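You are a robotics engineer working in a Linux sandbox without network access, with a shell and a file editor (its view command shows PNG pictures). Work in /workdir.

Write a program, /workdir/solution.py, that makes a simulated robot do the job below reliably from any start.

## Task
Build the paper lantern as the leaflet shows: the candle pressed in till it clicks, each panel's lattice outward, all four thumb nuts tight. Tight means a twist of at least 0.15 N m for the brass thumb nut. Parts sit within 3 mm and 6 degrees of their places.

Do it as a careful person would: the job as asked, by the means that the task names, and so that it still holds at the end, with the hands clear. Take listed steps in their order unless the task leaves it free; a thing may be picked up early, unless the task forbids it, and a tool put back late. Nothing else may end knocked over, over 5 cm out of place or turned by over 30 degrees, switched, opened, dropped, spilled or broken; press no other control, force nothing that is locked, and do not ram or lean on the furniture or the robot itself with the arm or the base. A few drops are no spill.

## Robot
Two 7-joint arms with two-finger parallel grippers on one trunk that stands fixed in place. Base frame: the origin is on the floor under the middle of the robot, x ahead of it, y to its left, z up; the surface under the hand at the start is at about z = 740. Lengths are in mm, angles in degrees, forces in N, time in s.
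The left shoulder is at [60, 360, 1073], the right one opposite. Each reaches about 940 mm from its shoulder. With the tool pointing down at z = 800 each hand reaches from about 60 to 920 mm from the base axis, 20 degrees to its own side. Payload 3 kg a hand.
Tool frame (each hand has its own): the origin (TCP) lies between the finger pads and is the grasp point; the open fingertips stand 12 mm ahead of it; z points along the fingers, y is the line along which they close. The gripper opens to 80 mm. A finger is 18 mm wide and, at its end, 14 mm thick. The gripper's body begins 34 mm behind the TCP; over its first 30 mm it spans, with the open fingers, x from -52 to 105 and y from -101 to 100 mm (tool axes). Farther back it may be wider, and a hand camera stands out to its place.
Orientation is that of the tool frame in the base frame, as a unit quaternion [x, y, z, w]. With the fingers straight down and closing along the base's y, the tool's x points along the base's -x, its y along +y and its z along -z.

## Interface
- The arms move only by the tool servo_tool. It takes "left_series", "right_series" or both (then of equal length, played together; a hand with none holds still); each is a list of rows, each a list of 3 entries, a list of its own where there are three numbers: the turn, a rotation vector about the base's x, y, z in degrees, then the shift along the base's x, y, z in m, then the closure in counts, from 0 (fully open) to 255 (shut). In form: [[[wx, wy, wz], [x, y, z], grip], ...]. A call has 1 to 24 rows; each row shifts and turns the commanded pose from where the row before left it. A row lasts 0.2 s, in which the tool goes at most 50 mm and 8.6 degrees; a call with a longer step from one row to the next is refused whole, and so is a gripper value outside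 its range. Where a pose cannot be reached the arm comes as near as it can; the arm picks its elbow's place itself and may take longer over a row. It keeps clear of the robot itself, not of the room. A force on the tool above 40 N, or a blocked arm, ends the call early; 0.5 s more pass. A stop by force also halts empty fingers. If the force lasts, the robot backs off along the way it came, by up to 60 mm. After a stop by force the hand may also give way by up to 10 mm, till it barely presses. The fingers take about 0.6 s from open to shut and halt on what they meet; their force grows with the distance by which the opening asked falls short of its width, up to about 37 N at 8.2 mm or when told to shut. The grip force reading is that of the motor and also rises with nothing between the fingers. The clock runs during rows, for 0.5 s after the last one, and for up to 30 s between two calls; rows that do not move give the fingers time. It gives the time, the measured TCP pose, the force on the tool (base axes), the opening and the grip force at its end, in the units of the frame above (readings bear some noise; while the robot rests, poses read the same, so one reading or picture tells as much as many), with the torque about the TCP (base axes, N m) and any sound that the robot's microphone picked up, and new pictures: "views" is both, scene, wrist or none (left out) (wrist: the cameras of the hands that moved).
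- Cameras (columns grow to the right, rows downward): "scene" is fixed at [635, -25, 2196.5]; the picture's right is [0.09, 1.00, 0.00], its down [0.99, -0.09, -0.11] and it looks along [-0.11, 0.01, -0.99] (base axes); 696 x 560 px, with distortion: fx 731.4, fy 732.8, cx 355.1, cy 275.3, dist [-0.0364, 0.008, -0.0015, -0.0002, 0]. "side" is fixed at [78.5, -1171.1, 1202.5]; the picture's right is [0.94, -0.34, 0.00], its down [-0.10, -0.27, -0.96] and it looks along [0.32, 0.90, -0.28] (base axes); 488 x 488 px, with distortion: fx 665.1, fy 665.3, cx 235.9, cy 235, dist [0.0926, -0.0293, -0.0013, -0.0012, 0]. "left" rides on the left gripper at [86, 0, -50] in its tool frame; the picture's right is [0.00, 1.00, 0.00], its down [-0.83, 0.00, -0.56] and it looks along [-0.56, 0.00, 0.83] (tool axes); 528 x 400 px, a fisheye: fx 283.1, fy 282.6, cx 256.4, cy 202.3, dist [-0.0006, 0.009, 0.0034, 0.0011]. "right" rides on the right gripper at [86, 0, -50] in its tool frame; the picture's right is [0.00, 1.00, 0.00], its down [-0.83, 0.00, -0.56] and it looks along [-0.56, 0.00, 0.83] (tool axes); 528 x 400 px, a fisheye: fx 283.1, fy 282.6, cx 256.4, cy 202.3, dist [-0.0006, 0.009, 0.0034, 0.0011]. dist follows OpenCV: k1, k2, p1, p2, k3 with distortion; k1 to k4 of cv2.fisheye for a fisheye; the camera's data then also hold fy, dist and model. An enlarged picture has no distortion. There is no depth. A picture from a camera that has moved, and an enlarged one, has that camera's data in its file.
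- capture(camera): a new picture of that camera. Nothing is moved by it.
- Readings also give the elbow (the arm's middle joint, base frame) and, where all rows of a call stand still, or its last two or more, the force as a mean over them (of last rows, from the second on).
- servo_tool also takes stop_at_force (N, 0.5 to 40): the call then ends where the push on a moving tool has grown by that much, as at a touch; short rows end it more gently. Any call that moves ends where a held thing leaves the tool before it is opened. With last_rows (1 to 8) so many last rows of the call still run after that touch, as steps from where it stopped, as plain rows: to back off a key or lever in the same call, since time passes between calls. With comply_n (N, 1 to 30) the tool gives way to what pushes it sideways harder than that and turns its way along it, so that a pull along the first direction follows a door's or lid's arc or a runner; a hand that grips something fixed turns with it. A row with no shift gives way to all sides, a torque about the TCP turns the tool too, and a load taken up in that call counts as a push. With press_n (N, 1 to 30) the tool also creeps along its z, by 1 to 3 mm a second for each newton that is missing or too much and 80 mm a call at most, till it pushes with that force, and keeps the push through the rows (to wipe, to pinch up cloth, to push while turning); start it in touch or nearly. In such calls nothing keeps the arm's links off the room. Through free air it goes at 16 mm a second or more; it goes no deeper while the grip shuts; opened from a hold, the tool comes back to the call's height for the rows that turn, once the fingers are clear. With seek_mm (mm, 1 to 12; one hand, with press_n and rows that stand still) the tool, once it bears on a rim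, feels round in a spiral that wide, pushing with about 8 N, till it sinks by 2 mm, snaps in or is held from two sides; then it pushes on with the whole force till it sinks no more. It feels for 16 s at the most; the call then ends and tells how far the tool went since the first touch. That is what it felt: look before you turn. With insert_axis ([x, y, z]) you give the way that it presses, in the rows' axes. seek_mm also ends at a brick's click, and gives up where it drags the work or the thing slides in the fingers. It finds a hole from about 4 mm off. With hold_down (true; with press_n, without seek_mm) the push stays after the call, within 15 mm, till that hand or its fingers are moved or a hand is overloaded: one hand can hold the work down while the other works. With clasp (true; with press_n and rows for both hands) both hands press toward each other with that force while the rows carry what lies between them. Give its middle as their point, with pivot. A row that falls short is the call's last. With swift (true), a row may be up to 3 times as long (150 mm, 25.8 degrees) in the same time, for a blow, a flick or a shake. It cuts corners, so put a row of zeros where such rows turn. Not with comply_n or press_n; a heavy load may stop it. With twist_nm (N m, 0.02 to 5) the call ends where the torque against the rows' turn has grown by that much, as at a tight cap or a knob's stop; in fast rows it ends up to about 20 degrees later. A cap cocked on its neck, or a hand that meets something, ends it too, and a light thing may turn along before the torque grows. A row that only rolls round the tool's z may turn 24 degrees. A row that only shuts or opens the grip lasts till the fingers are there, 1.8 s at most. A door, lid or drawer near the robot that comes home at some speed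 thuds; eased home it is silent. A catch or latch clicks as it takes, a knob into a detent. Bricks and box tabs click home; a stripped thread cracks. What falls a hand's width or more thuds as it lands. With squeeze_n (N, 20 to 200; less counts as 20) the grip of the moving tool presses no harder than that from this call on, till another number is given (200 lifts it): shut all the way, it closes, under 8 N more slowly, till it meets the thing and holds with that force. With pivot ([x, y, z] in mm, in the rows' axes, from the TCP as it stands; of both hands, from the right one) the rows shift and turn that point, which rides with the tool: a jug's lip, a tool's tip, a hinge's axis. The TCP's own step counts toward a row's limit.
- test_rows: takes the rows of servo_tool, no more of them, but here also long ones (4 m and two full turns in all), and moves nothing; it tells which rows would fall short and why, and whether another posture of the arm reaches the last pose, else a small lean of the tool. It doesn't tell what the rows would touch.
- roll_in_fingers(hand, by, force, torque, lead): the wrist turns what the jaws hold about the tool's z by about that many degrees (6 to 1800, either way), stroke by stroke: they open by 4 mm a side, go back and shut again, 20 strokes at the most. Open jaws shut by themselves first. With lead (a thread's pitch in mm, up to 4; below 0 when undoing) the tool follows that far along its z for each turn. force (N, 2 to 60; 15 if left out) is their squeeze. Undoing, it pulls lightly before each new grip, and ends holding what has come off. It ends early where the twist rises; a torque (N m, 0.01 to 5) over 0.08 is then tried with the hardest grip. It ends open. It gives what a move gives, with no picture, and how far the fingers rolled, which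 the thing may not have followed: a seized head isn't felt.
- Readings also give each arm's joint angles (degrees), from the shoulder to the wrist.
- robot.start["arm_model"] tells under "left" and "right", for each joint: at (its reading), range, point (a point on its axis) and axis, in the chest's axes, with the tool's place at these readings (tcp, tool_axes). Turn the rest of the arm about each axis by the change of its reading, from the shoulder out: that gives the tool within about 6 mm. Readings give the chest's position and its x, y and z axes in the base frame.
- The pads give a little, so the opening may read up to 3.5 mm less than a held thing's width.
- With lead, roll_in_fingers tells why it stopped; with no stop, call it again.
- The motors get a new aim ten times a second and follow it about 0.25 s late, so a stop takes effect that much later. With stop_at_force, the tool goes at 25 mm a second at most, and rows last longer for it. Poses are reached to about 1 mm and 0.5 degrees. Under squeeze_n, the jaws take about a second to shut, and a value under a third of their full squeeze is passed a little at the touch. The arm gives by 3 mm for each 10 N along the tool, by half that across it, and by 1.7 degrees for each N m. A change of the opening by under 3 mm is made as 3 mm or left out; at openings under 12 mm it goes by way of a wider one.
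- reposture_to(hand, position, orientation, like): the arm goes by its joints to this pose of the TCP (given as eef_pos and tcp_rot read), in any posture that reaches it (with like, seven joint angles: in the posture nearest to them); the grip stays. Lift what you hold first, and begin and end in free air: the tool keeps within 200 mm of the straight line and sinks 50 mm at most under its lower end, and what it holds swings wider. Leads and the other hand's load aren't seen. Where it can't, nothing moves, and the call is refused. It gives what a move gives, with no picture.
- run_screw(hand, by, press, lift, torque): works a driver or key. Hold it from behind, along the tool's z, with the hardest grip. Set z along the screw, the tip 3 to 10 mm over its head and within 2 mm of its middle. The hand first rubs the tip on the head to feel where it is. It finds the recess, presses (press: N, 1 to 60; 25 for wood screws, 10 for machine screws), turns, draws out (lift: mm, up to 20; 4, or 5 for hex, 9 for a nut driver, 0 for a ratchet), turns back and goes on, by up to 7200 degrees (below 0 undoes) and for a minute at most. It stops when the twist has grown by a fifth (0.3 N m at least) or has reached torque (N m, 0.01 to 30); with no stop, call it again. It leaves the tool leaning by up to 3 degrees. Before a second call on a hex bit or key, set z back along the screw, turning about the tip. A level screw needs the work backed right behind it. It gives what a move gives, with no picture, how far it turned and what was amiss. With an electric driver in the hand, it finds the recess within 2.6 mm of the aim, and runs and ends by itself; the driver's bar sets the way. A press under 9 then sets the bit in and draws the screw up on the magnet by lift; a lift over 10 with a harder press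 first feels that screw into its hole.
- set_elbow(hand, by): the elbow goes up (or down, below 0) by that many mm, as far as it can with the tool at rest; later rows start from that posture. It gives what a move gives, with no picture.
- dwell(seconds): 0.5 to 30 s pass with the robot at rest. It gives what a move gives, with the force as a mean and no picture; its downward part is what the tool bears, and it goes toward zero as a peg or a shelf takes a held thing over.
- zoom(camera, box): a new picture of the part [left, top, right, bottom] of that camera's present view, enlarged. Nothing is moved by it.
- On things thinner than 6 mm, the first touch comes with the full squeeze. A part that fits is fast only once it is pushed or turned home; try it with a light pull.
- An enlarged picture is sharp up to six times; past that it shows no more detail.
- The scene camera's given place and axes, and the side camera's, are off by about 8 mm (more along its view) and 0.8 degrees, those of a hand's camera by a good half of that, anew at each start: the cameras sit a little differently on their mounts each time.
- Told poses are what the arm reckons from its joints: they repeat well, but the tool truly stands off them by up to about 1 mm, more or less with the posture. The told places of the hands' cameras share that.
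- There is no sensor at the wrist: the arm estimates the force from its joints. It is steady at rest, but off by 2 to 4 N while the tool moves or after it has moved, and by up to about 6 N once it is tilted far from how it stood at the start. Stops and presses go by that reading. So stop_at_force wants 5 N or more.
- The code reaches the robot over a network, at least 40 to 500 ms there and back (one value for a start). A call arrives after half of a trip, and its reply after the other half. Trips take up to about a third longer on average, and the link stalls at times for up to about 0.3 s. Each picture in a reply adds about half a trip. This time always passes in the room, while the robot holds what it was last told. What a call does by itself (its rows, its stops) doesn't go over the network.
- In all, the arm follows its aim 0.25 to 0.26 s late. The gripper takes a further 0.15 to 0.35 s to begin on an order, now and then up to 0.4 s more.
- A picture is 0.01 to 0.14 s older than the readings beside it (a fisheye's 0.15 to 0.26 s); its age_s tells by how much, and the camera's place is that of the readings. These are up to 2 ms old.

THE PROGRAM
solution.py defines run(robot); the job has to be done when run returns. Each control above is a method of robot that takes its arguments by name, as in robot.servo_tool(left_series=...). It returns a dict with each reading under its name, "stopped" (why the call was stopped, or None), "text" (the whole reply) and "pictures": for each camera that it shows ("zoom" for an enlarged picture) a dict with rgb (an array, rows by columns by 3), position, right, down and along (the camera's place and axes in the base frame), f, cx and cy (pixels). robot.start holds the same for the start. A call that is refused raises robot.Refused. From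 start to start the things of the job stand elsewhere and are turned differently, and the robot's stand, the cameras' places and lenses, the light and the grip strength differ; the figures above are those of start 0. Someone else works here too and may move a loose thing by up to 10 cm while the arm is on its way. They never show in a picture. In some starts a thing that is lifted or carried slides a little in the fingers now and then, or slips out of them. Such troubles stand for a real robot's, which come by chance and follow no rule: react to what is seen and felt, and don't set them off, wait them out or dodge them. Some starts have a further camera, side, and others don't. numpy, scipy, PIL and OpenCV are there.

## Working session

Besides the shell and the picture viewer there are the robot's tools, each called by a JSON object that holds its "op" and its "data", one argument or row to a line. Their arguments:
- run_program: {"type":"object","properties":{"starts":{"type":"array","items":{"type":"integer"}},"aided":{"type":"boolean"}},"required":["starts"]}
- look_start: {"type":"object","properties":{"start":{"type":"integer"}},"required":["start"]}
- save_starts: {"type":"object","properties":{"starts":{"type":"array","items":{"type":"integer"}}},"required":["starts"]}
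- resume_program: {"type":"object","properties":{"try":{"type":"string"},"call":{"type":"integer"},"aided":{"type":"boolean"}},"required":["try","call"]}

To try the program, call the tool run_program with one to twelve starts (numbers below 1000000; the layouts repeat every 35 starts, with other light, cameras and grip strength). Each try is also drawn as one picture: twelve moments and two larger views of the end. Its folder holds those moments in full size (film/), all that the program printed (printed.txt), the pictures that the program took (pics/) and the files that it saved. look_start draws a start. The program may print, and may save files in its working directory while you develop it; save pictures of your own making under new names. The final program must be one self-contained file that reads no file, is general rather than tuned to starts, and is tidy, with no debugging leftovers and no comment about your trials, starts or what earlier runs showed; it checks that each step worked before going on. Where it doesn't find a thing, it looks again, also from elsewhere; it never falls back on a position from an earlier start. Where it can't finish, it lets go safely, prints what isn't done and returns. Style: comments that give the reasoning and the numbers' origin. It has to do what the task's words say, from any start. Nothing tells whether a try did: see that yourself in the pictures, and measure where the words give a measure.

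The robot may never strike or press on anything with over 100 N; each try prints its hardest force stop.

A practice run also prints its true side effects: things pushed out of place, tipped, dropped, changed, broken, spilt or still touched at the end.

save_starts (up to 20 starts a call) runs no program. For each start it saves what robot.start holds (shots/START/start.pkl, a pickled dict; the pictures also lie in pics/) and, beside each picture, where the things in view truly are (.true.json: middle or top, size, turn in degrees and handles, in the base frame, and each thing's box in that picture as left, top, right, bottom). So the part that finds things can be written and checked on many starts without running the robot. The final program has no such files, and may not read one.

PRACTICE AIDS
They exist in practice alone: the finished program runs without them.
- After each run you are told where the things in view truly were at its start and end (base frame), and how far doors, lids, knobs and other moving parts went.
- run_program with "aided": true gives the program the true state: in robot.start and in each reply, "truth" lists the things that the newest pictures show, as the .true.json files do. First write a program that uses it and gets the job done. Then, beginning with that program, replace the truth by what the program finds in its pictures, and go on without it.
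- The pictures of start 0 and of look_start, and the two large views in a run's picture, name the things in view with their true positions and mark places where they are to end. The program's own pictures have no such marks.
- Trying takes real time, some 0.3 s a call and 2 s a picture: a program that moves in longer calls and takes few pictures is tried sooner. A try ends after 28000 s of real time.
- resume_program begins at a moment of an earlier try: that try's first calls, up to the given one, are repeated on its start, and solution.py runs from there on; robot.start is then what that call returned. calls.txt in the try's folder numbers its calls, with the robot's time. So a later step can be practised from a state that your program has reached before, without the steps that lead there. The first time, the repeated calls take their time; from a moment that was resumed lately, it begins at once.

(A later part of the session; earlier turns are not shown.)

```bash
cd /workdir; cat src/d_arm.py src/e_plan.py
```

```text
# ---------------------------------------------------------------------------------------------
# An arm
# ---------------------------------------------------------------------------------------------

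UPPER_ARM, FOREARM = 327.0, 393.0   # from the arm's model
EASY_STRETCH, FULL_STRETCH = 708.0, 716.5   # straight, they make 719
STRIDE = 35.0                       # a row may go 50 mm and 8.6 degrees


class Setback(Exception):
    """A step did not work out; it may be tried again."""


def between(start, end, share):
    result = np.eye(4)
    result[:3, :3] = Rotation.from_rotvec(turn_between(start, end) * share, degrees=True).as_matrix() @ start[:3, :3]
    result[:3, 3] = start[:3, 3] + (end[:3, 3] - start[:3, 3]) * share
    return result


def line(start, end, step=STRIDE):
    """The poses on the straight way, one for each row."""
    count = int(max(np.linalg.norm(end[:3, 3] - start[:3, 3]) / step, np.linalg.norm(turn_between(start, end)) / 8)) + 1
    return [between(start, end, (k + 1) / count) for k in range(count)]


class Arm:
    def __init__(self, robot, name):
        self.robot, self.name = robot, name
        self.side = 1 if name == "left" else -1
        self.shoulder = np.array([60.0, 360.0 * self.side, 1073.0])
        self.hand = Thing("hand", np.eye(4), solids=[])      # holds what the fingers hold
        self.mount = Thing("camera", MOUNT, solids=[])
        self.balance = self.lens = None
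        self.own_view = self.tips = None                     # a picture of the fingertips, and their model
        self.closure = 0
        self.longest = EASY_STRETCH
        self.fork_radius = 50.5
        self.read(robot.start)
        # Rows count from the pose last commanded, and the joints stick by up to 0.5 mm short of
        # that, so the commanded pose is kept apart from the measured one.
        self.aim = self.hand.pose

    def read(self, reply):
        measured = pose(*reply[self.name + "_eef_pos"])
        measured[:3, :3] = Rotation.from_quat(reply[self.name + "_tcp_rot"]).as_matrix()
        self.hand.pose = measured
        self.opening = reply[self.name + "_opening"]
        self.force = np.array(reply[self.name + "_ft_force"])
        self.torque = np.array(reply[self.name + "_ft_torque"])
        self.reply = reply

    def rows(self, path, start):
        return {self.name + "_series": [
            [turn_between(a, b).tolist(), ((b[:3, 3] - a[:3, 3]) / 1000).tolist(), self.closure]
            for a, b in zip([start, *path], path)]}

    def follow(self, path, **options):
        """Goes through these poses; gives why it was stopped, or None."""
        for first in range(0, len(path), 24):
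            part = path[first:first + 24]
            self.read(self.robot.servo_tool(**self.rows(part, self.aim), **options))
            if self.reply["stopped"]:
                self.aim = self.hand.pose
                if "forearm" in self.reply["stopped"]:   # it needs more room than was reckoned
                    self.fork_radius = min(self.fork_radius + 10, 82)
                return self.reply["stopped"]
            self.aim = part[-1]
        return None

    def move(self, target, step=STRIDE, **options):
        return self.follow(line(self.aim, target, step), **options)

    def travel(self, path):
        """Along a way that is meant to be free, till the arm is at rest."""
        stopped = self.follow([*path, path[-1]])
        if stopped:
            raise Setback(f"the {self.name} arm was stopped on its way: {stopped}")
        if np.linalg.norm(self.hand.pose[:3, 3] - self.aim[:3, 3]) > 8:
            self.aim = self.hand.pose
            raise Setback(f"the {self.name} arm fell short of its goal")

    def steer_to(self, target, point=(0, 0, 0), tolerance=0.35):
        """Brings a point that rides with the tool over its place at the target pose. The joints
        stick short of their aim, so the aim is shifted by most of what is still missing."""
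        lag = self.aim[:3, 3] - self.hand.pose[:3, 3]
        aim = pose(*lag) @ target
        for _ in range(6):
            stopped = self.follow([*line(self.aim, aim, 10), aim])
            if stopped:
                raise Setback(f"the {self.name} arm was stopped while it lined up: {stopped}")
            miss = apply(target, point) - apply(self.hand.pose, point)
            if np.linalg.norm(miss[:2]) < tolerance:
                break
            aim = pose(*0.7 * miss.clip(-3, 3)) @ aim

    def sink_to(self, target, force):
        """Straight down to the target's height or till it pushes with that force; gives how far
        over the target it ended."""
        self.move(raised(self.aim, target[2, 3] - self.hand.pose[2, 3]), 5, stop_at_force=force)
        return self.hand.pose[2, 3] - target[2, 3]

    def open_to(self, width, **options):
        self.closure = int(round(255 * (1 - width / 80)))
        self.follow([self.aim], **options)

    def roll(self, by, torque):
        """Turns a nut down its thread of 1 mm; gives why that ended early, if it did. The fingers end open."""
        self.read(self.robot.roll_in_fingers(hand=self.name, by=by, force=15, torque=torque, lead=1.0))
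        self.aim, self.closure = self.hand.pose, int(255 * (1 - self.opening / 80))
        return self.reply["stopped"] or ""

    def mean_torque(self):
        """About the vertical. A single reading is off by some 0.07 N m."""
        return np.mean([self.robot.dwell(seconds=0.5)[self.name + "_ft_torque"][2] for _ in range(6)])

    def outward(self, T):
        return unit(T[:2, 3] - self.shoulder[:2])

    def heading(self, T):
        return np.degrees(np.arctan2(*self.outward(T)[::-1]))

    def wrist_turn(self, T):
        """About what the last joint reads at this pose: the tool's yaw against the arm's heading."""
        return (self.side * (tool_yaw(T) - self.heading(T)) + 225) % 360 - 225

    def wrist(self, T):
        """It lies 207 mm behind the TCP and from there 88 mm across the tool, toward the shoulder."""
        behind = T[:3, 3] - 207 * T[:3, 2]
        inward = self.shoulder - behind
        return behind + 88 * unit(inward - (inward @ T[:3, 2]) * T[:3, 2])

    def stretch(self, T):
        return np.linalg.norm(self.wrist(T) - self.shoulder)

    def reaches(self, T):
        """The last joint turns from -209 to 119 degrees; some of that is spared."""
        return 230 < self.stretch(T) < self.longest + 1 and -198 < self.wrist_turn(T) < 108

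    def pulled_in(self, T):
        """The pose moved toward the shoulder as far as it takes to be in reach."""
        return pose(*-1.1 * max(self.stretch(T) - self.longest + 2, 0) * self.outward(T)) @ T

    def forearm(self, T):
        """From the wrist toward the elbow, which is taken to stand lower than it does."""
        wrist = self.wrist(T)
        span, back = np.linalg.norm(self.shoulder - wrist), unit(self.shoulder - wrist)
        rise = 0.7 * np.arccos(min(1.0, (FOREARM ** 2 + span ** 2 - UPPER_ARM ** 2) / (2 * FOREARM * span)))
        return wrist, np.cos(rise) * back + np.sin(rise) * unit(np.array([0, 0, 1]) - back[2] * back)

    def fork(self, T):
        """The forearm holds the wrist from the robot's inner side: the middles of balls that make up
        that bulge. The arm picks its elbow's place itself, which swings them round the tool."""
        behind = T[:3, 3] - 207 * T[:3, 2]
        back = unit(self.wrist(T) - behind)
        inner = self.side * np.cross(back, T[:3, 2])
        swung = np.outer(np.exp(1j * np.radians([5, -10, -25])), [88, 88 + 40j, 88 + 80j]).ravel()
        return behind + np.outer(swung.real, back) + np.outer(swung.imag, inner)

    def across(self, start, end, bulge):
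        """A way that turns the last joint within its range and bulges by this much (x, y)."""
        turn = self.side * (self.wrist_turn(end) - self.wrist_turn(start)) + self.heading(end) - self.heading(start)
        unturned = turned(end, -turn)
        count = 1 + int(max((np.linalg.norm(end[:3, 3] - start[:3, 3]) + 3 * np.linalg.norm(bulge)) / STRIDE,
                            (abs(turn) + np.linalg.norm(turn_between(start, unturned))) / 8))
        way = []
        for share in np.arange(1, count + 1) / count:
            T = turned(between(start, unturned, share), turn * share)
            way.append(pose(*bulge * np.sin(np.pi * share)) @ T)
        return way

    def lookout(self, point, turn, height, short=86.0):
        """The upright tool at this wrist turn and height, its camera that far short of the point."""
        yaw = self.heading(pose(*point)) + self.side * turn
        return self.pulled_in(pose(*point[:2], height, yaw) @ tool(MOUNT[0, 3] - short, 0, 0))

    def would_follow(self, path):
        """The robot's own word on a way. It takes 24 rows, 4 m and two turns, so it is told every
        few poses, of the first 85 at the most."""
        path = path[:85][::-4][::-1]
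        return not any("fall short" in key for key in self.robot.test_rows(**self.rows(path, self.aim)))

    def view(self, picture):
        if self.balance is None:
            self.balance, self.lens = colour_balance(picture), Lens(picture)
        view = View(picture, self.mount, self.balance, hand_solids(self.opening))
        self.hand.pose = view.tool   # the camera's data tell it with more digits
        return view

    def look(self):
        return self.view(self.robot.capture(camera=self.name)["pictures"][self.name])

    def zoom(self, points, margin=8):
        """An enlarged picture of these points, or the wide one if they fill most of it."""
        lens = self.lens
        pixels = lens.project(apply(inverse(self.hand.pose @ self.mount.pose), points))
        pixels = np.clip(pixels, 0, lens.size)
        half = np.maximum(np.ptp(pixels, axis=0) / 2 + margin, 36)
        if (half > 0.42 * lens.size).any():
            return self.look()
        middle = np.clip((pixels.min(0) + pixels.max(0)) / 2, half, lens.size - half)
        part = [int(v) for v in (*(middle - half), *(middle + half))]
        return self.view(self.robot.zoom(camera=self.name, box=part)["pictures"]["zoom"])
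# ---------------------------------------------------------------------------------------------
# Choosing grips and ways
# ---------------------------------------------------------------------------------------------

CLEAR_HEIGHT = 948.0   # the lantern with a nut standing on a stud reaches up to 939


def hand_boxes(opening):
    """The hand as boxes in the tool frame (x, |y| and z, each from and to), as measured in
    pictures. All but the fingers carry a margin of 4 mm."""
    inner = opening / 2
    return np.array([
        [-9.5, 9.5, inner, inner + 15, -5, 10.5], [-6, 6, inner, inner + 15, 10, 12],   # fingertips
        [-11, 11, inner, inner + 19, -10, -5], [-12, 12, inner, inner + 28, -34, -10],  # fingers
        [-21, 21, 0, 105, -110, -33], [-30, 30, 0, 105, -110, -43],                     # body
        [70, 99, 0, 17, -110, -47], [28, 113, 0, 17, -110, -67],                        # camera
        [-57, -28, 0, 34, -110, -41],                                                   # plug
        [-68, 68, 0, 68, -270, -106]])                                                  # wrist


def box_gaps(points, boxes):
    """From the nearest of these points to the nearest of these boxes; 0 inside."""
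    outside = np.maximum(boxes[:, None, 0::2] - points, points - boxes[:, None, 1::2]).clip(0)
    return np.sqrt((outside ** 2).sum(-1).min(initial=1e6))


def room(arm, T, opening, obstacles):
    """How far the hand and the forearm keep off the obstacles at this pose; 0 if they touch them
    or the table."""
    boxes = hand_boxes(opening)
    extremes = np.stack([boxes[:, 0:2], boxes[:, [3, 3]] * [-1, 1], boxes[:, 4:6]], 1) * T[2, :3, None]
    lowest = T[2, 3] + extremes.min(2).sum(1).min()
    if lowest < TABLE + 1:
        return 0.0
    obstacles = obstacles[obstacles[:, 2] > lowest - 25]
    wrist, toward_elbow = arm.forearm(T)
    along = np.clip((obstacles - wrist) @ toward_elbow, 0, FOREARM)
    forearm = np.linalg.norm(obstacles - wrist - np.outer(along, toward_elbow), axis=1).min(initial=1e3) - 75
    fork = cdist(arm.fork(T), obstacles[obstacles[:, 2] > wrist[2] - 150]).min(initial=1e3) - arm.fork_radius
    local = apply(inverse(T), obstacles[np.linalg.norm(obstacles - T[:3, 3], axis=1) < 300])
    local[:, 1] = np.abs(local[:, 1])
    return max(0.0, min(forearm, fork, box_gaps(local, boxes)))


def column_room(arm, T, opening, obstacles, straight=25):
    """The least room on the way up from this pose, whose first part has to be straight."""
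    if not (arm.reaches(T) and arm.reaches(raised(T, straight))):
        return 0.0
    least = np.inf
    for height in (0, 15, 35, 60, 90, 130, 180):
        least = min(least, room(arm, arm.pulled_in(raised(T, height)), opening, obstacles))
        if least == 0:
            break
    return least


def load_room(load, T, obstacles):
    """How far the box around a thing keeps off the obstacles when the thing is at this pose."""
    corners = np.concatenate([solid.corners for solid in load.solids])
    near = obstacles[np.linalg.norm(obstacles - T[:3, 3], axis=1) < 200]
    return box_gaps(apply(inverse(T), near), np.c_[corners.min(0), corners.max(0)].reshape(1, 6))


def route(arm, start, goal, opening, obstacles, load=None, grip=None):
    """A clear way up, across and down, or None. load: what is held, with the tool at grip in its frame."""
    hang, floors = 35.0, [CLEAR_HEIGHT]
    if load is not None:
        corners = apply(inverse(load.pose @ grip), load.corners())
        hang = max(12.0, *(T[2, 3] - apply(T, corners)[:, 2].min() for T in (start, goal)))
        floors = [TABLE + 45, TABLE + 110, CLEAR_HEIGHT]   # what is carried low cannot fall far
    inward = -arm.outward(between(start, goal, 0.5))
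    aside = unit(goal[:2, 3] - start[:2, 3])[::-1] * [1, -1]
    for floor in floors:
        up, over = (raised(T, max(floor + hang - T[2, 3], 0)) for T in (start, goal))
        rising, sinking = (line(a, b) if a[2, 3] != b[2, 3] else [] for a, b in ((start, up), (over, goal)))
        margin = 0 if floor == CLEAR_HEIGHT else 12
        for bulge in (0 * inward, 70 * inward, 60 * aside, -60 * aside, 150 * inward):
            middle = arm.across(up, over, bulge)
            way = [arm.pulled_in(T) for T in rising + middle + sinking]
            margins = [0] * len(rising) + [margin] * len(middle) + [0] * len(sinking)
            if all(room(arm, T, opening, obstacles) > least
                   and (load is None or load_room(load, T @ inverse(grip), obstacles) > 2 + least)
                   for T, least in zip(way, margins)):
                return way
    return None


class Grip:
    """A tool pose in a part's frame, the part's width there, and what speaks against this grip."""

    def __init__(self, place, width, cost):
        self.place, self.width, self.cost = place, width, cost
        self.opening = width + 14


def grips(width, places, yaws, leans, frame=np.eye(4)):
    """Leaning, and gripping off the first place, are for where nothing else reaches."""
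    return [Grip(frame @ tool(*place, yaw, lean), width, abs(lean) / 8 + np.linalg.norm(np.subtract(place, places[0])) / 25)
            for place in places for yaw in yaws for lean in leans]


def both_ways(*angles):
    return [0] + [sign * angle for angle in angles for sign in (-1, 1)]


ALL_ROUND = range(0, 360, 15)
LYING = pose(z=18, pitch=90) @ pose(z=-CANDLE_LENGTH / 2)   # the candle on its side, seen from the table
# The fingertips stand 12 mm ahead of the TCP: these heights keep them 3 mm off what lies below.
GRIPS = {
    "base": [grip for lean in both_ways(10, 20)   # by the cup, which is so low that all its height is needed
             for grip in grips(44, [(0, 0, BASE_TOP + 12.5 + abs(lean) / 8)], ALL_ROUND, [lean])],
    "post": grips(20, [(0, 0, POST_LENGTH - 8)], (0, 90, 180, 270), both_ways(8, 16, 24, 32, 40)),
    # The camera has to look past the panel's end, to see its lower corner.
    "panel": [grip for grip in grips(4.5, [(x, 0, PANEL_HEIGHT - 7) for x in both_ways(15, 30)], (0, 180),
                                     both_ways(8, 16, 24, 32)) if abs((grip.place @ MOUNT)[0, 3]) > 70],
    "frame": [grip for side in (0, 90, 180, 270) for grip in
              grips(26, [(x, 62, 15.5) for x in both_ways(20)], (0, 180), both_ways(10, 20), pose(yaw=side))],
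    "nut": grips(23, [(0, 0, 15), (0, 0, 18.5)], ALL_ROUND, [0]),   # upright, to be turned about the tool's axis
    # Taken at a slant while it lies, the candle comes upright at the opposite slant.
    "candle": [Grip(tool(-1, 0, 35, 0, lean), 36, abs(lean - 45) / 8) for lean in (45, 40, 50)],
}
# For merely moving a part to a better place. Beside the posts the hand may have room only along
# the candle; it is then taken by its ends, above the wick.
ANY_GRIPS = {
    "nut": grips(23, [(0, 0, 16)], ALL_ROUND, both_ways(10, 20, 30))
    + [Grip(pose(yaw=yaw) @ tool(-7 * np.sign(lean), 0, 17, 0, lean), 23, abs(lean) / 8 + 1)   # with the very tips
       for yaw in ALL_ROUND for lean in (30, -30, -36, -42)],
    "candle": [Grip(inverse(LYING) @ pose(x, 0, 18, roll=roll) @ tool(0, 0, 0, yaw, lean) @ pose(z=-1 - abs(roll) / 6),
                    36, abs(lean) / 8 + abs(x) / 8 + abs(roll) / 5)
               for x in both_ways(17) for roll in both_ways(12, 24) for yaw in (0, 180) for lean in both_ways(15, 30, 42)]
    + [Grip(inverse(LYING) @ pose(z=18) @ tool(0, 0, 0, yaw, lean) @ pose(z=-15.5), CANDLE_LENGTH, 3 + abs(lean) / 8)
       for yaw in (90, 270) for lean in both_ways(15, 30, 42)],
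    "frame": GRIPS["frame"],
}
# Heights over its seat at which a part is lined up: just over where it first meets anything.
# A panel has to pass the studs' tips first, then the tops of the grooves.
LINE_UP = {"candle": (22,), "post": (24,), "panel": (158, 134), "frame": (27,), "nut": (16,)}


class Seat(Thing):
    """Where a part is to go, in the lantern, a stand or on the table, and what speaks against this place."""

    def __init__(self, place, holder=None, cost=0.0):
        super().__init__("seat", place, holder, [])
        self.cost = cost
        self.in_lantern = holder is not None and holder.kind == "base"

    def heights(self, kind):
        return LINE_UP[kind] if self.in_lantern else (25,)


def plans_for(arm, thing, choices, seats, obstacles):
    """Ways (cost, grip, seat) in which this arm can take the thing and set it down."""
    plans = []
    for grip in sorted(choices, key=lambda grip: grip.cost):
        if plans and grip.cost > min(plan[0] for plan in plans):
            break
        start = thing.pose @ grip.place
        start_room = column_room(arm, start, grip.opening, obstacles)
        for seat in seats if start_room > 0 else []:
            end = seat.pose @ grip.place
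            end_room = column_room(arm, end, grip.opening, obstacles, seat.heights(thing.kind)[0])
            if end_room > 0:
                # Room counts most; then a short way for the last joint, well within its range.
                turns = np.array([arm.wrist_turn(start), arm.wrist_turn(end)])
                plans.append((grip.cost + seat.cost + 5 / (1 + start_room) + 5 / (1 + end_room)
                              + np.ptp(turns) / 300 + np.abs(turns + 30).sum() / 400, grip, seat))
    return plans
```

```bash
cd /workdir; cat src/f_bench.py
```

```text
# ---------------------------------------------------------------------------------------------
# What is where on the table
# ---------------------------------------------------------------------------------------------

ON_TABLE = (5, 5, 0.4, 0, 0, 4)   # a single picture tells heights less well than the arm does
# How far a part may be off its place in what holds it, along and about its own axes.
PLAY = {"post": (0.5, 0.5, 0, 0.5, 0.5, 2), "panel": (2, 0.5, 0, 2, 0, 1), "frame": (1, 1, 0, 0, 0, 1),
        "candle": (1, 1, 0, 1, 1, 0), "nut": (0.5, 0.5, 0, 0, 0, 0)}
SEEN = 0.55   # the share of its edges that a part shows where it truly is; a wrong place gives 0.3 or less
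SURE = 0.8    # with this share, no better place need be looked for


class Bench:
    """The parts, the room around them, and the arms' ways through it."""

    def __init__(self, robot):
        self.robot = robot
        self.arms = [Arm(robot, "right"), Arm(robot, "left")]
        self.things = []
        self.clutter = np.empty((0, 3))              # the surface of whatever else stands on the table
        self.table = np.ones(GRID.shape[:2], bool)   # the cells that are bare, or bear one of the things
        self.bare = self.table.copy()                # those that no view shows as anything but bare
        self.field = self.table.copy()               # the cells where the middle of a part may be
        self.overview = []
        self.base = None
        self.calibrated = self.surveyed = False

    def of_kind(self, kind):
        return [thing for thing in self.things if thing.kind == kind]

    def group(self, thing):
        return [thing] + [other for other in self.things if other.sits_in(thing)]

    def others(self, thing):
        return [other for other in self.things if other is not thing and not other.sits_in(thing)]

    def load(self, arm):
        return next((thing for thing in self.things if thing.holder is arm.hand), None)

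    def surfaces(self, things):
        return np.concatenate([self.clutter] + [apply(thing.pose, solid.surface) for thing in things for solid in thing.solids])

    def obstacles(self, without=None):
        return self.surfaces(self.others(without))

    # ---- Ways

    def go(self, arm, goal):
        if np.linalg.norm(goal[:3, 3] - arm.aim[:3, 3]) < 6 and np.linalg.norm(turn_between(goal, arm.aim)) < 4:
            return
        load = self.load(arm)
        grip = None if load is None else inverse(load.place)
        opening = max(arm.opening, 80 * (1 - arm.closure / 255))
        way = route(arm, arm.aim, goal, opening, self.obstacles(arm.hand), load, grip)
        if way is None:
            raise Setback(f"the {arm.name} arm has no clear way")
        arm.travel(way)

    def park(self, arm):
        """High and off to its own side, out of the other arm's way and of its camera's sight."""
        self.go(arm, tool(400, 560 * arm.side, 1120))

    def use(self, arm):
        for other in self.arms:
            if other is not arm:
                self.park(other)
        return arm

    def nearest_arm(self, T):
        return min(self.arms, key=lambda arm: np.linalg.norm(T[:2, 3] - arm.shoulder[:2]))

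    # ---- Looking around

    def look_around(self, shift=0):
        """Wide views of all the table from high up: each hand looks at its own side, into the
        distance and at the middle."""
        views = []
        for arm in self.arms:
            self.use(arm)
            for x, y, lean in ((560, 290, -20), (740, 230, 0), (630, 50, -20)):
                self.go(arm, arm.pulled_in(tool(x - shift, (y + shift) * arm.side, 1200, lean=lean)))
                views.append(arm.look())
        return views

    def chart(self, smallest):
        """Marks as clutter what the overview shows neither as table nor as a known thing, if it is
        this wide. Its height isn't seen: it is taken to be 90 mm at its near edge and to rise from
        there as the leaflet does, at 60 degrees and to 280 mm."""
        green, shown = [], []
        for view in self.overview:
            rows, columns, seen = view.look_up(grid_at(TABLE), view.uncovered(self.things))
            green.append(seen & (view.materials[rows, columns, GREEN] > 0.5))
            shown.append(seen)
        bare = np.any(green, 0)
        self.bare = bare & (np.sum(green, 0) == np.sum(shown, 0))
        shown = np.any(shown, 0)
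        foreign = ndimage.binary_opening(shown & ~bare, np.ones([int(smallest / CELL)] * 2))
        near_things = np.any([self.gap_to(thing) < 30 for thing in self.things], 0)
        patches = ndimage.label(ndimage.binary_opening(bare, np.ones((5, 5))))[0]
        top = np.argwhere(patches == 1 + np.bincount(patches.ravel(), minlength=2)[1:].argmax())
        top = self.filled(top) & ~foreign
        self.table = top & (shown | near_things)
        if smallest > 60:   # wider than the small parts, which may be yet to find
            self.field = ndimage.binary_erosion(top, iterations=4)
        behind = np.cumsum(bare, 0) > 10   # not the floor before the table
        depth = np.arange(len(GRID))[:, None]
        depth = depth - np.maximum.accumulate(depth * ~foreign, 0)
        heights = (np.minimum(90 + 1.75 * CELL * depth, 280) * (foreign & behind))[::3, ::3]
        inner = ndimage.minimum_filter(heights, 3)
        self.clutter = np.concatenate([grid_at(TABLE + z)[::3, ::3][(heights >= z) & (inner < z + 20)]
                                       for z in range(10, 290, 20)])

    @staticmethod
    def filled(cells):
        """The cells within the convex outline of these."""
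        outline = cv2.convexHull(np.round(cells[:, ::-1]).astype(np.int32).copy())
        return cv2.fillConvexPoly(np.zeros(GRID.shape[:2], np.uint8), outline, 1) > 0

    def gap_to(self, thing):
        """From each cell to the thing's outline, as seen from above."""
        return ndimage.distance_transform_edt(~self.filled((thing.corners()[:, :2] - GRID[0, 0]) / CELL)) * CELL

    def survey(self):
        """Finds the base, learns from it how the cameras sit, then finds the rest from large to small."""
        self.things, self.calibrated = [], False
        self.overview = self.look_around()
        self.chart(200)
        self.base = self.add(Thing("base", pose(z=TABLE)))
        for arm in self.arms[::-1]:
            self.view_fingertips(self.use(arm))
            self.calibrate(arm)
        self.calibrated = True
        post_stand, panel_stand = Thing("post stand", pose(z=TABLE)), Thing("panel stand", pose(z=TABLE, yaw=-90))
        self.add(post_stand, *[Thing("post", pose(30 * i, 30 * j, 28), post_stand) for i, j in CORNERS])
        self.add(panel_stand, *[Thing("panel", pose(0, y, 8), panel_stand) for y in (-60, -20, 20, 60)])
        self.add(Thing("frame", pose(z=TABLE)))
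        self.chart(75)
        self.add(Thing("candle", pose(z=TABLE) @ LYING))
        for _ in range(4):   # a nut that the posts hide is looked for again when its turn comes
            nut = Thing("nut", pose(z=TABLE))
            if self.spot(self.overview, nut, self.field):
                self.things.append(nut)
        self.chart(20)
        self.surveyed = True

    def backdrop(self, T, points, cells, things):
        """The share of these points (tool frame) that a hand's camera sees against these cells."""
        origin = (T @ MOUNT)[:3, 3]
        rays = unit(apply(T, points) - origin)
        spots = origin + rays * ((TABLE - origin[2]) / rays[:, 2:])
        return (cells[cell_at(spots)] & (cast(origin, rays, things)[0] == GREEN)).mean()

    def view_fingertips(self, arm):
        """A camera sits on its mount some 5 mm and half a degree off what is told. Its own
        fingertips show it where it is. The tool leans back to have the bare table behind them."""
        arm.open_to(70)
        around = [(9, side * y, z) for side in (-1, 1) for y in range(28, 58, 4) for z in range(-10, 22, 4)]
        places = [tool(x, y * arm.side, 1030, lean=-40) for x in range(350, 650, 40) for y in range(0, 500, 40)]
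        places = [T for T in places if arm.reaches(T) and room(arm, T, 70, self.obstacles()) > 30]
        for _ in range(3):
            best = max(places, key=lambda T: self.backdrop(T, around, self.bare, self.things))
            places = [T for T in places if distance(T, best) > 70]
            self.go(arm, best)
            arm.mount.pose = MOUNT
            arm.own_view = view = arm.zoom(fingertips(arm.hand.pose, arm.opening).corners(), 20)
            arm.tips, view.screens = fingertips(view.tool, arm.opening), []
            if fit([view], [(arm.mount, (4, 4, 4, 0, 0, 1), np.eye(4))], [], 12, [arm.tips])[0] > 0.8:
                return
        raise Setback(f"the {arm.name} camera doesn't show its fingertips plainly")

    def calibrate(self, arm):
        """Views of the base from all sides, from near and far, show how the camera is turned."""
        views = []
        low = 985 if self.calibrated else 1040   # at first the tall things are not known
        for lookout in ((0, 1120, 200), (90, low), (0, low, 60), (-90, low), (-180, 1050)):
            self.go(arm, arm.lookout(self.base.middle(), *lookout))
            views.append(arm.zoom(self.base.corners()))
        self.base.settle()
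        before = arm.mount.pose
        turn, shift = (arm.mount, (0, 0, 0, 0.6, 0.6, 0.2), np.eye(4)), (arm.mount, (4, 4, 4, 0, 0, 0), np.eye(4))
        for span in (12, 2):
            agreement = [fit(views, [(self.base, (5, 5, 0, 0, 0, 3)), turn], self.things, span, [self.base])[0],
                         fit([arm.own_view], [shift], [], 2, [arm.tips])[0]]
        if min(agreement) < SEEN:
            arm.mount.pose = before
            raise Setback(f"the {arm.name} camera's views don't agree")

    # ---- Finding and measuring one thing

    def measure(self, views, thing, span=6, least=SEEN):
        """Fits the thing, and what it stands in, to the views; gives the share of its edges that
        they show there, or 0 if that is too little."""
        chain = [thing]
        while chain[-1].holder is not None:
            chain.append(chain[-1].holder)
        root = chain.pop()
        if root.kind.endswith("stand"):   # the neighbours lean within their play too
            chain = self.group(root)[1:]
        movers = [root, *chain]
        parts = [thing] + [part for part in self.group(root) if part is not thing]
        start, best = root.place, (0.0, [part.place for part in movers])
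        # A panel leans to one side of its slot or the other, by as much as it is thick at its top.
        for lean in (0, -2, 2) if thing.kind == "panel" and root.kind == "panel stand" else (0,):
            root.place = start
            for part in movers:
                part.settle()
            thing.place = thing.place @ pose(roll=lean)
            unknowns = [(root, ON_TABLE, pose(*root.middle()))] + [(part, PLAY[part.kind]) for part in chain]
            share = fit(views, unknowns, self.things, span, parts)[0]
            root.settle()
            if share > max(least, best[0]):
                best = share, [part.place for part in movers]
            if share > SURE:
                break
        for part, place in zip(movers, best[1]):
            part.place = place
        return best[0]

    def spot(self, views, thing, where):
        """Searches these cells for a thing that stands on the table; tells whether it is there."""
        others, best = self.others(thing), (0.0, thing.pose)
        least = 0.75 if thing.kind in ("candle", "nut") else 0.65   # few edges are more easily matched by chance
        for other in others:
            if other.holder is None and other.kind != "frame":
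                where = where & (self.gap_to(other) > CELL)
        for _ in search(views, self.group(thing), others, where):
            # From far off the two cameras differ by a few mm, so each one's views count by themselves.
            for arm in sorted(self.arms, key=lambda arm: arm is not self.nearest_arm(thing.pose)):
                share = self.measure([view for view in views if view.mount is arm.mount], thing, 8, least)
                if share > SURE:
                    return True
                if share > best[0]:
                    best = share, thing.pose
        thing.pose = best[1]
        return best[0] > 0

    def add(self, thing, *contents):
        """Finds a new thing in the overview, or else in views from elsewhere."""
        self.things += [thing, *contents]
        try:
            if not self.spot(self.overview, thing, self.field):
                self.find_anywhere(thing)
        except Setback:
            del self.things[self.things.index(thing):]
            raise
        return thing

    def find_anywhere(self, thing):
        for shift in (100, -60):
            if self.spot(self.look_around(shift), thing, self.field):
                return
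        raise Setback(f"the {thing.kind} is not to be seen")

    def find_again(self, arm, thing):
        """For a thing that isn't where it was: someone may have moved it by up to 100 mm."""
        while thing.holder is not None:
            thing = thing.holder
        middle, views = thing.middle(), []
        near = self.field & (np.linalg.norm(GRID - middle[:2], axis=-1) < 160)
        for turn in (0, -70, 70):
            self.go(arm, arm.lookout(middle, turn, 1120))
            views.append(arm.look())
            if self.spot(views, thing, near):
                return
        if self.load(arm):
            raise Setback(f"the {thing.kind} is not where it was")
        self.find_anywhere(thing)
```

```bash
cd /workdir; cat src/g_job.py
```

```text
# ---------------------------------------------------------------------------------------------
# Taking a part and setting it down
# ---------------------------------------------------------------------------------------------

# Over its grip, where the hand stops to measure a part. A large one is checked again from close by.
HOVER = {"base": 150, "candle": 70, "post": 60, "panel": 60, "frame": 120, "nut": 70}
# How a part may lie in the fingers other than planned, along and about the tool's axes.
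IN_HAND = {"base": (1.5, 0.5, 1, 1, 1, 3), "candle": (2, 0.4, 2, 0.5, 3, 0.5), "post": (2, 0.4, 1.5, 0.3, 2, 0.3),
           "panel": (0.7, 0.7, 0.3, 0.4, 0.5, 0.1), "frame": (1, 1, 1, 1, 1, 1), "nut": (1.5, 0.5, 1.5, 0, 0, 0)}
# With no more than this left to go, a part is in and may be let go.
NEARLY_HOME = {"candle": 6, "post": 7, "panel": 20, "frame": 5, "nut": 9}
ON_THREAD = 6.4   # a nut that has caught its thread has 5 mm to go, one on the stud's tip 7
# Where a part is tried when it doesn't go in at the measured place.
NUDGES = [(0, 0), (0, 0), (1, 0), (-1, 0), (0, 1), (0, -1)]


class NoWay(Setback):
    """No grip takes a part from where it is to where it belongs."""


class Lost(Setback):
    """A part has left the fingers."""


class GiveUp(Exception):
    """The job cannot be finished."""


class Fitter(Bench):
    def __init__(self, robot):
        super().__init__(robot)
        self.work_spot, self.way_made = None, False
        self.grip = self.origin = None   # of the part that was taken last

    def plan(self, things, choices, seats):
        """The best arm, thing, grip and seat. seats: gives the seats for an arm and a thing."""
        plans = []
        for thing in things:
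            obstacles = self.obstacles(thing)
            for arm in self.arms:
                if np.linalg.norm(thing.pose[:2, 3] - arm.shoulder[:2]) < 950:
                    plans += [(*plan, arm, thing) for plan in plans_for(arm, thing, choices, seats(arm, thing), obstacles)]
        for _, grip, seat, arm, thing in sorted(plans, key=lambda plan: plan[0])[:12]:
            start, end, kind = thing.pose @ grip.place, seat.pose @ grip.place, thing.kind
            lifted, lined_up = raised(start, self.lift(thing)), raised(end, seat.heights(kind)[0])
            coming = route(arm, arm.aim, arm.pulled_in(raised(start, HOVER[kind])), grip.opening, self.obstacles())
            going = route(arm, lifted, lined_up, grip.width, self.obstacles(thing), thing, grip.place)
            if coming and going and self.use(arm).would_follow([*coming, start, *going, end]):
                return arm, thing, grip, seat
        raise NoWay(f"no grip takes the {things[0].kind} to its place")

    def lift(self, thing):
        """How far a part has to rise to be free of what it stands in."""
        return LINE_UP[thing.kind][0] if thing.sits_in(self.base) else 25

    def inspect(self, arm, thing):
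        """Measures a part from where the hand is; tells whether it is there."""
        view = arm.zoom(thing.corners(), 14)
        if not self.measure([view], thing):
            return False
        if thing.kind == "post":
            turn = groove_turn([view], thing, self.things)
            if turn is None:
                turn = self.look_over(arm, thing, groove_turn, [(turn, 1000, 86) for turn in (0, -90, 80)])
            thing.turn_round(turn)
        return True

    def look_over(self, arm, thing, judge, lookouts):
        """Looks at a part from one place after another till the views tell which way round it is."""
        views = []
        for lookout in lookouts:
            self.go(arm, arm.lookout(thing.middle(), *lookout))
            views.append(arm.zoom(thing.corners(), 14))
            if not self.measure(views[-1:], thing):
                self.find_again(arm, thing)
                views = []
            turn = judge(views, thing, self.things)
            if turn is not None:
                return turn
        raise Setback(f"the views don't tell which way round the {thing.kind} is")

    def approach(self, things, choices, seats):
        """Brings a hand over one of the things, till the picture from there agrees with the plan."""
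        measured = None
        for _ in range(6):
            arm, thing, grip, seat = self.plan(things, choices, seats)
            kind, planned = thing.kind, thing.pose
            arm.open_to(grip.opening)
            hover = arm.pulled_in(raised(planned @ grip.place, HOVER[kind]))
            if np.linalg.norm(hover[:3, 3] - arm.aim[:3, 3]) > 10 or np.abs(turn_between(hover, arm.aim)).max() > 8:
                self.go(arm, hover)
            elif measured is thing:
                return arm, thing, grip, seat
            if not self.inspect(arm, thing):
                self.find_again(arm, thing)
                if kind == "candle":   # its wick has to be looked for anew
                    raise Setback("the candle has been moved")
                continue
            measured = thing
            if distance(planned, thing.pose) < 2 and np.abs(turn_between(planned, thing.pose)).max() < 5:
                return arm, thing, grip, seat
        raise Setback(f"the {kind} doesn't stay where it is seen")

    def grasp(self, arm, thing, grip):
        """Shuts the fingers on a part; gives the way out. One in a slot is approached and drawn
        along its own lean, or it would drag its stand."""
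        kind, target = thing.kind, thing.pose @ grip.place
        axis = thing.pose[:3, 2] if thing.holder else np.array([0.0, 0.0, 1.0])
        arm.steer_to(pose(*22 * axis) @ target, tolerance=0.7)
        if HOVER[kind] > 100 and not self.measure([arm.zoom(thing.corners())], thing, 3, 0.3):
            raise Setback(f"the {kind} is no longer where it was measured")
        if arm.move(pose(*target[:3, 3] - arm.hand.pose[:3, 3]) @ arm.aim, 5, stop_at_force=8):
            raise Setback(f"the fingers met something on their way to the {kind}")
        arm.open_to(0, squeeze_n=25 if kind == "candle" else 200)   # wax is spared the full grip
        if abs(arm.opening - grip.width) > 3.5:
            arm.open_to(grip.opening)
            raise Setback(f"the fingers closed to {arm.opening} mm, not on the {kind}")
        return axis

    def take(self, things, choices, seats):
        """Picks one of the things up; gives the arm, the thing and its seat."""
        arm, thing, grip, seat = self.approach(things, choices, seats)
        target, height = thing.pose @ grip.place, self.lift(thing)
        axis = self.grasp(arm, thing, grip)
        self.grip, self.origin = grip, Seat(thing.home if thing.holder else thing.place, thing.holder)
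        # The pads centre the part between them and square it; along them it stays as it stood.
        offset = apply(inverse(target), arm.hand.pose[:3, 3]) * [1, 0, 1]
        thing.holder, thing.place = arm.hand, pose(*-offset) @ inverse(grip.place)
        gripped_at = arm.aim
        arm.travel(line(gripped_at, pose(*height * axis) @ gripped_at, 8))
        if thing.kind != "panel" and not self.gauge_load(arm, thing):
            self.check_hold(arm)
            arm.move(gripped_at, 5, stop_at_force=6)
            self.release(arm, thing, self.origin)
            raise Setback(f"the {thing.kind} did not lie in the fingers as it should")
        return arm, thing, seat

    def aimed(self, seat):
        """The seat, shifted and turned with the posts around it, which have play in their sockets."""
        tops = np.array([apply(post.place, (0, 0, POST_LENGTH))[:2] for post in self.posts_at(seat)])
        if not len(tops):
            return seat.pose
        places = PITCH * np.sign(tops)
        a, b = places - places.mean(0), tops - tops.mean(0)
        turn = np.degrees(np.arctan2((a[:, 0] * b[:, 1] - a[:, 1] * b[:, 0]).sum(), (a * b).sum()))
        return self.base.pose @ pose(*(tops - places).mean(0)) @ turned(seat.place, turn)

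    def posts_at(self, seat):
        return [post for post in self.of_kind("post")
                if post.holder is seat.holder is self.base and distance(post.pose, seat.pose) < 95]

    def look_across(self, arm, nut, sight):
        """One view hardly tells how far off a stud is, and the nut has to meet it within 1.5 mm.
        This is a second, from a quarter turn round; the nut has moved since, so it is masked."""
        start = arm.aim
        aside = min((turned(start, turn) for turn in (90, -90)), key=lambda T: abs(arm.wrist_turn(T) + 45))
        arm.travel(line(start, aside))
        view = arm.zoom(sight)
        view.screens.append(Thing("hand", nut.pose, solids=[drum(HAND, 18, (-1, 4)), drum(HAND, 27, (3, 18.5))]))
        arm.travel(line(aside, start))
        return view

    def find_stud(self, views, post, frame):
        """A stud has 1 mm of play in the frame's hole. Puts the post's model right under it."""
        hole = min((frame.pose @ pose(PITCH * i, PITCH * j) for i, j in CORNERS), key=lambda T: distance(T, post.pose))
        stud = Thing("stud", pose(*hole[:2, 3], post.pose[2, 3], yaw_of(post.pose)))
        share = fit(views, [(stud, (0.7, 0.7, 0, 0, 0, 0))], self.others(post), 2)[0]
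        post.pose = stud.pose
        return share > SEEN

    def line_up(self, arm, thing, seat):
        """Measures the held part and its seat in the same picture, so that the camera's errors
        cancel; tells for each of the two whether it is seen. A panel has been gauged before."""
        kind, holder, posts = thing.kind, seat.holder, self.posts_at(seat)
        if kind == "panel" and posts:
            sight = np.concatenate([apply(post.pose, [(14 * i, 14 * j, z) for i, j in CORNERS for z in (100, STUD_TOP)])
                                    for post in posts])
        else:
            sight = np.r_[thing.corners(), apply(seat.pose, [(28 * i, 28 * j, 0) for i, j in CORNERS])]
        views = [self.look_across(arm, thing, sight)] if kind == "nut" else []
        views.append(arm.zoom(sight))
        loose = posts + [frame for frame in self.of_kind("frame") if frame.holder is holder]
        before = [(part, part.place) for part in (thing, holder, *loose)]
        for part in (holder, *loose):
            part.settle()
        unknowns = [(holder, (2, 2, 2 if len(views) > 1 else 0.4, 0, 0, 1))] + [(part, PLAY[part.kind]) for part in loose]
        if kind != "panel":
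            unknowns.append((thing, IN_HAND[kind], arm.hand.pose))
        parts = [thing, *self.group(holder)]
        shares = dict(zip(parts, fit(views, unknowns, self.things, 4, parts)))
        held, there = shares[thing] > SEEN, max(shares[part] for part in posts or [holder]) > SEEN
        if kind == "nut":
            there = shares[loose[-1]] > 0.45 and self.find_stud(views, *loose)
        holder.settle()
        for part, place in before:
            if not (held if part is thing else there):
                part.place = place
        # The upright candle is seen in shade against the room, but the wide cup forgives a little.
        return held or kind == "candle", there

    def gauge_load(self, arm, thing):
        """Measures how a part lies in the fingers, where it may have slid; tells whether it is seen."""
        views = [arm.zoom(thing.corners())]
        if thing.kind == "panel":   # what counts is its lower edge, which is seen end on
            end = 54 * np.sign(apply(inverse(thing.pose), views[0].camera[:3, 3])[0])
            views.append(arm.zoom(apply(thing.pose, [(end, -6, 0), (end, 6, 0), (end, 0, 60), (1.1 * end, 0, 0)])))
        start, best = thing.place, (SEEN, None)
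        for slack in (1, 4):
            freedom = np.multiply(IN_HAND[thing.kind], (slack, 1, slack, 1, slack, 1))
            share = fit(views, [(thing, freedom, arm.hand.pose)], self.things, 3 * slack)[0]
            if share > best[0]:
                best = share + 0.05, thing.place
            thing.place = start
            if share > 0.85:
                break
        thing.place = start if best[1] is None else best[1]
        return best[1] is not None

    def show_to_camera(self, arm, thing, seat):
        """A dark panel shows well against the bare table only, so it is gauged there on its way."""
        over, obstacles = raised(seat.pose @ inverse(thing.place), 185), self.obstacles(thing)
        seen = apply(thing.place, [(x, y, z) for x in (-60, 60) for y in (-12, 12) for z in (0, 40, 80)])
        seen = seen[seen[:, 0] > seen[:, 0].mean()]   # the camera's end of it

        def merit(T):
            clear = arm.reaches(T) and min(room(arm, T, arm.opening, obstacles),
                                           load_room(thing, T @ thing.place, obstacles)) > 15
            return self.backdrop(T, seen, self.table, self.others(thing)) + 2 * clear - (distance(T, over) + distance(T, arm.aim)) / 4000

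        self.go(arm, max((pose(x, y) @ over for x in range(-180, 181, 60) for y in range(-180, 181, 60)), key=merit))
        if not self.gauge_load(arm, thing):
            raise Setback("the panel is not seen in the fingers")

    def lower(self, arm, thing, seat, nudge):
        """One go at setting the held part into its seat; tells whether it is in."""
        kind, heights = thing.kind, seat.heights(thing.kind)
        if kind == "panel":
            self.show_to_camera(arm, thing, seat)
        target = seat.pose @ inverse(thing.place)
        self.go(arm, raised(target, heights[0]))
        for height in heights:
            if height != heights[0] and arm.sink_to(raised(target, height), 6) > 3:
                break
            if seat.holder is not None:
                held, there = self.line_up(arm, thing, seat)
                if not (held and there):
                    arm.travel(line(arm.aim, raised(arm.aim, heights[0] - height), 8))
                    if not there:
                        self.find_again(arm, seat.holder)
                    elif kind != "panel" and not self.gauge_load(arm, thing):
                        raise Setback(f"the {kind} is not seen in the fingers")
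                    return False
            target = self.aimed(seat) @ pose(*nudge) @ inverse(thing.place)
            arm.steer_to(raised(target, height), thing.place[:3, 3], 0.35 if seat.holder else 3)
        else:
            left = arm.sink_to(raised(target, -5), 6) - 5
            if seat.in_lantern and kind != "nut" and 4 < left < heights[-1] - 9:   # it has entered, but rubs
                left = arm.sink_to(raised(target, -5), 10) - 5
            if kind == "nut" and seat.in_lantern and ON_THREAD < left < NEARLY_HOME[kind]:
                self.feel_for_stud(arm, target)
            if arm.reply["stopped"] and left < (NEARLY_HOME[kind] if seat.in_lantern else 6) and self.holds(arm):
                return True
        self.check_hold(arm)
        arm.travel(line(arm.aim, raised(arm.aim, target[2, 3] + heights[0] - arm.hand.pose[2, 3]), 8))
        return False

    def feel_for_stud(self, arm, target):
        """The nut may stand on the stud's tip, beside its hole. It is tried all round in steps so
        small that they do no harm if it has caught the thread after all."""
        start = arm.aim
        for step in ((1.5, 0), (-1.5, 0), (0, 1.5), (0, -1.5), (0, 0)):
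            arm.travel([raised(arm.aim, 2.5), raised(start @ pose(*step), 2.5)])
            if arm.sink_to(raised(target, -5), 6) - 5 < ON_THREAD:
                return

    def holds(self, arm):
        return arm.opening > self.grip.width - 3.5 and "left the tool" not in (arm.reply["stopped"] or "")

    def check_hold(self, arm):
        thing = self.load(arm)
        if thing is not None and not self.holds(arm):
            raise Lost(f"the {thing.kind} has slipped from the fingers")

    def look_for_dropped(self, arm, thing):
        """A part that has slipped from the fingers may be back in its stand, or on the table."""
        T = thing.pose
        thing.hand_to(None)
        arm.open_to(self.grip.opening)
        self.rise_clear(arm)
        self.use(arm)
        views = []
        near = self.field & (np.linalg.norm(GRID - T[:2, 3], axis=-1) < 200)
        for turn in (0, -70, 70):
            self.go(arm, arm.lookout(T[:3, 3], turn, 1080))
            views.append(arm.look())
            thing.holder, thing.place, thing.home = self.origin.holder, self.origin.place, self.origin.place
            if self.measure(views, thing, 8, SEEN + 0.1):
                return
            thing.holder = None
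            if self.origin.holder is None and self.spot(views, thing, near):
                return
        self.things.remove(thing)
        raise GiveUp(f"the {thing.kind} that was dropped is not to be seen")

    def put(self, arm, thing, seat):
        """Sets the held part into its seat, or else back where it came from."""
        for goal in (seat, self.origin):
            for nudge in NUDGES:
                try:
                    done = self.lower(arm, thing, goal, nudge)
                except Lost:
                    raise
                except Setback as setback:
                    self.check_hold(arm)
                    print("Setback:", setback)
                    self.rise_clear(arm)
                    continue
                if done and goal is seat:
                    return
                if done:
                    self.release(arm, thing, goal)
                    raise Setback(f"the {thing.kind} doesn't go into its place")
        raise GiveUp(f"the {thing.kind} goes neither into its place nor back")

    def release(self, arm, thing, seat):
        thing.holder, thing.place, thing.home = seat.holder, seat.place, seat.place
        arm.open_to(self.grip.opening)
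        self.rise(arm, HOVER[thing.kind])

    def rise_clear(self, arm):
        """Straight up, till the hand and what it holds are over everything."""
        load = self.load(arm)
        lowest = arm.aim[2, 3] - 35 if load is None else load.corners()[:, 2].min()
        if lowest < CLEAR_HEIGHT - 5:
            self.rise(arm, CLEAR_HEIGHT - lowest)

    def rise(self, arm, height):
        arm.travel([arm.pulled_in(T) for T in line(arm.aim, raised(arm.aim, height), 15)])

    def carry(self, things, choices, seats):
        arm, thing, seat = self.take(things, choices, seats)
        self.put(arm, thing, seat)
        self.release(arm, thing, seat)
        return arm, thing, seat

    # ---- Making room

    def clearance(self, without):
        """From each cell to the table's edge or to the nearest clutter, low thing and tall thing."""
        gaps = {True: [], False: []}
        for thing in self.others(without):
            gaps[bool(thing.corners()[:, 2].max() > TABLE + 50)].append(self.gap_to(thing))
        far = [np.full(GRID.shape[:2], 999.0)]
        return (ndimage.distance_transform_edt(self.table) * CELL,
                np.min(gaps[False] + far, 0), np.min(gaps[True] + far, 0))

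    def free_seats(self, arm, thing):
        """Places on the table, clear of the work spot, from which the part can be taken for fitting."""
        edge, low, tall = self.clearance(thing)
        reach = np.linalg.norm(GRID - arm.shoulder[:2], axis=-1)
        fine = ((edge > 70) & (low > 70) & (tall > 110) & (reach > 380) & (reach < 640)
                & (np.linalg.norm(GRID - self.work_spot[:2, 3], axis=-1) > 240))
        costs = np.where(fine, np.linalg.norm(GRID - thing.pose[:2, 3], axis=-1) / 300 + 60 / (1 + low), np.inf)
        obstacles, seats = self.obstacles(thing), []
        while len(seats) < 6 and costs.min() < np.inf:
            cell = np.unravel_index(costs.argmin(), costs.shape)
            spot = pose(*GRID[cell], TABLE)
            if thing.kind == "candle":
                places = [spot @ pose(yaw=arm.heading(spot) + turn) @ LYING for turn in (-90, 0, 90, 180)]
            else:
                places = [spot @ pose(yaw=yaw_of(thing.pose) + arm.heading(spot) - arm.heading(thing.pose))]
            seats += [Seat(place, cost=costs[cell]) for place in places
                      if any(column_room(arm, place @ grip.place, grip.opening, obstacles) > 5
                             for grip in GRIPS[thing.kind][::3])]
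            costs[np.linalg.norm(GRID - GRID[cell], axis=-1) < 70] = np.inf
        return seats

    @contextmanager
    def at_full_stretch(self):
        """What is out of easy reach is fetched with the arm all but straight."""
        for arm in self.arms:
            arm.longest = FULL_STRETCH
        try:
            yield
        finally:
            for arm in self.arms:
                arm.longest = EASY_STRETCH

    def move_aside(self, things):
        try:
            self.carry(things, ANY_GRIPS[things[0].kind], self.free_seats)
        except NoWay:
            with self.at_full_stretch():
                self.carry(things, ANY_GRIPS[things[0].kind], self.free_seats)

    def access(self, thing):
        """The most room that any grip on the candle or a nut will have when its turn comes."""
        staying = ("post stand", "panel stand") + (("post", "panel", "frame") if thing.kind == "candle" else ())
        obstacles = self.surfaces([other for other in self.things if other.kind in staying])
        arm = self.nearest_arm(thing.pose)
        with self.at_full_stretch():
            return max(column_room(arm, thing.pose @ grip.place, grip.opening, obstacles) for grip in ANY_GRIPS[thing.kind])

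    def make_way(self):
        """Where the post stand keeps the hands off a small part, it is slid aside by one of its
        posts: just once, and by less than the 50 mm that it may end out of place."""
        stand, = self.of_kind("post stand")
        cramped = [thing for thing in self.of_kind("candle") + self.of_kind("nut")
                   if distance(thing.pose, stand.pose) < 220 and self.access(thing) < 2]
        start, neighbours, best = stand.pose, self.obstacles(stand), (2, None)
        for shift in [start[:3, :2] @ step for step in ((40, 0), (-40, 0), (0, 40), (0, -40))] if cramped else []:
            stand.pose = pose(*shift) @ start
            merit = min([load_room(stand, stand.pose, neighbours)] + [self.access(thing) for thing in cramped])
            best = max(best, (merit, shift), key=lambda entry: entry[0])
        stand.pose, shift = start, best[1]
        if shift is not None:
            def seats(arm, post):
                return [Seat(pose(*shift) @ post.pose)]

            _, post, *_ = self.approach(self.group(stand)[1:], GRIPS["post"], seats)
            # Pushed with a pad's face, the post cannot tip in the fingers.
            facing = [grip for grip in GRIPS["post"] if abs((post.pose @ grip.place)[:3, 1] @ shift) > 30]
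            arm, post, grip, _ = self.approach([post], facing, seats)
            self.grasp(arm, post, grip)
            arm.move(pose(*shift) @ arm.aim, 4, stop_at_force=12)
            stand.pose = pose(*shift) @ stand.pose
            arm.open_to(grip.opening)
            self.way_made = True
            self.rise(arm, HOVER["post"])
            if not self.inspect(arm, post):
                self.find_again(arm, stand)
        self.way_made = True

    def choose_work_spot(self, stuck):
        """Where both arms reach all corners of the lantern with upright tools and the hands have
        room beside the stands, near the base and with few small parts in the way. stuck: those
        that can't be moved yet."""
        gaps = [ndimage.distance_transform_edt(self.table) * CELL - 115, GRID[..., 0] - 420]
        gaps += [650 - np.linalg.norm(GRID - arm.shoulder[:2], axis=-1) for arm in self.arms]
        gaps += [self.gap_to(thing) - 170 for thing in self.things if thing.kind in ("post stand", "panel stand", "frame")]
        for nut in self.of_kind("nut"):   # to fetch a far one, the forearm has to lie low
            arm = self.nearest_arm(nut.pose)
            if distance(nut.pose, pose(*arm.shoulder)) > 840:
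                gaps.append(np.abs((GRID - arm.shoulder[:2]) @ (arm.outward(nut.pose)[::-1] * [1, -1])) - 200)
        merit = np.minimum(np.min(gaps, 0), 10) - np.linalg.norm(GRID - self.base.pose[:2, 3], axis=-1) / 50
        for thing in self.of_kind("nut") + self.of_kind("candle"):
            gap = self.gap_to(thing)
            merit -= (gap < 120) * (1000 if thing in stuck else 8) + (gap < 170) * 8
        spot = pose(*GRID[np.unravel_index(merit.argmax(), merit.shape)], TABLE)
        # The last joint lacks a sixth of a full turn. With the base square to the arm that brings
        # the panels, that gap falls between two sides of the lantern.
        heading = self.nearest_arm(self.of_kind("panel stand")[0].pose).heading(spot)
        yaw = yaw_of(self.base.pose)
        return spot @ pose(yaw=yaw + (heading - yaw + 45) % 90 - 45)
```

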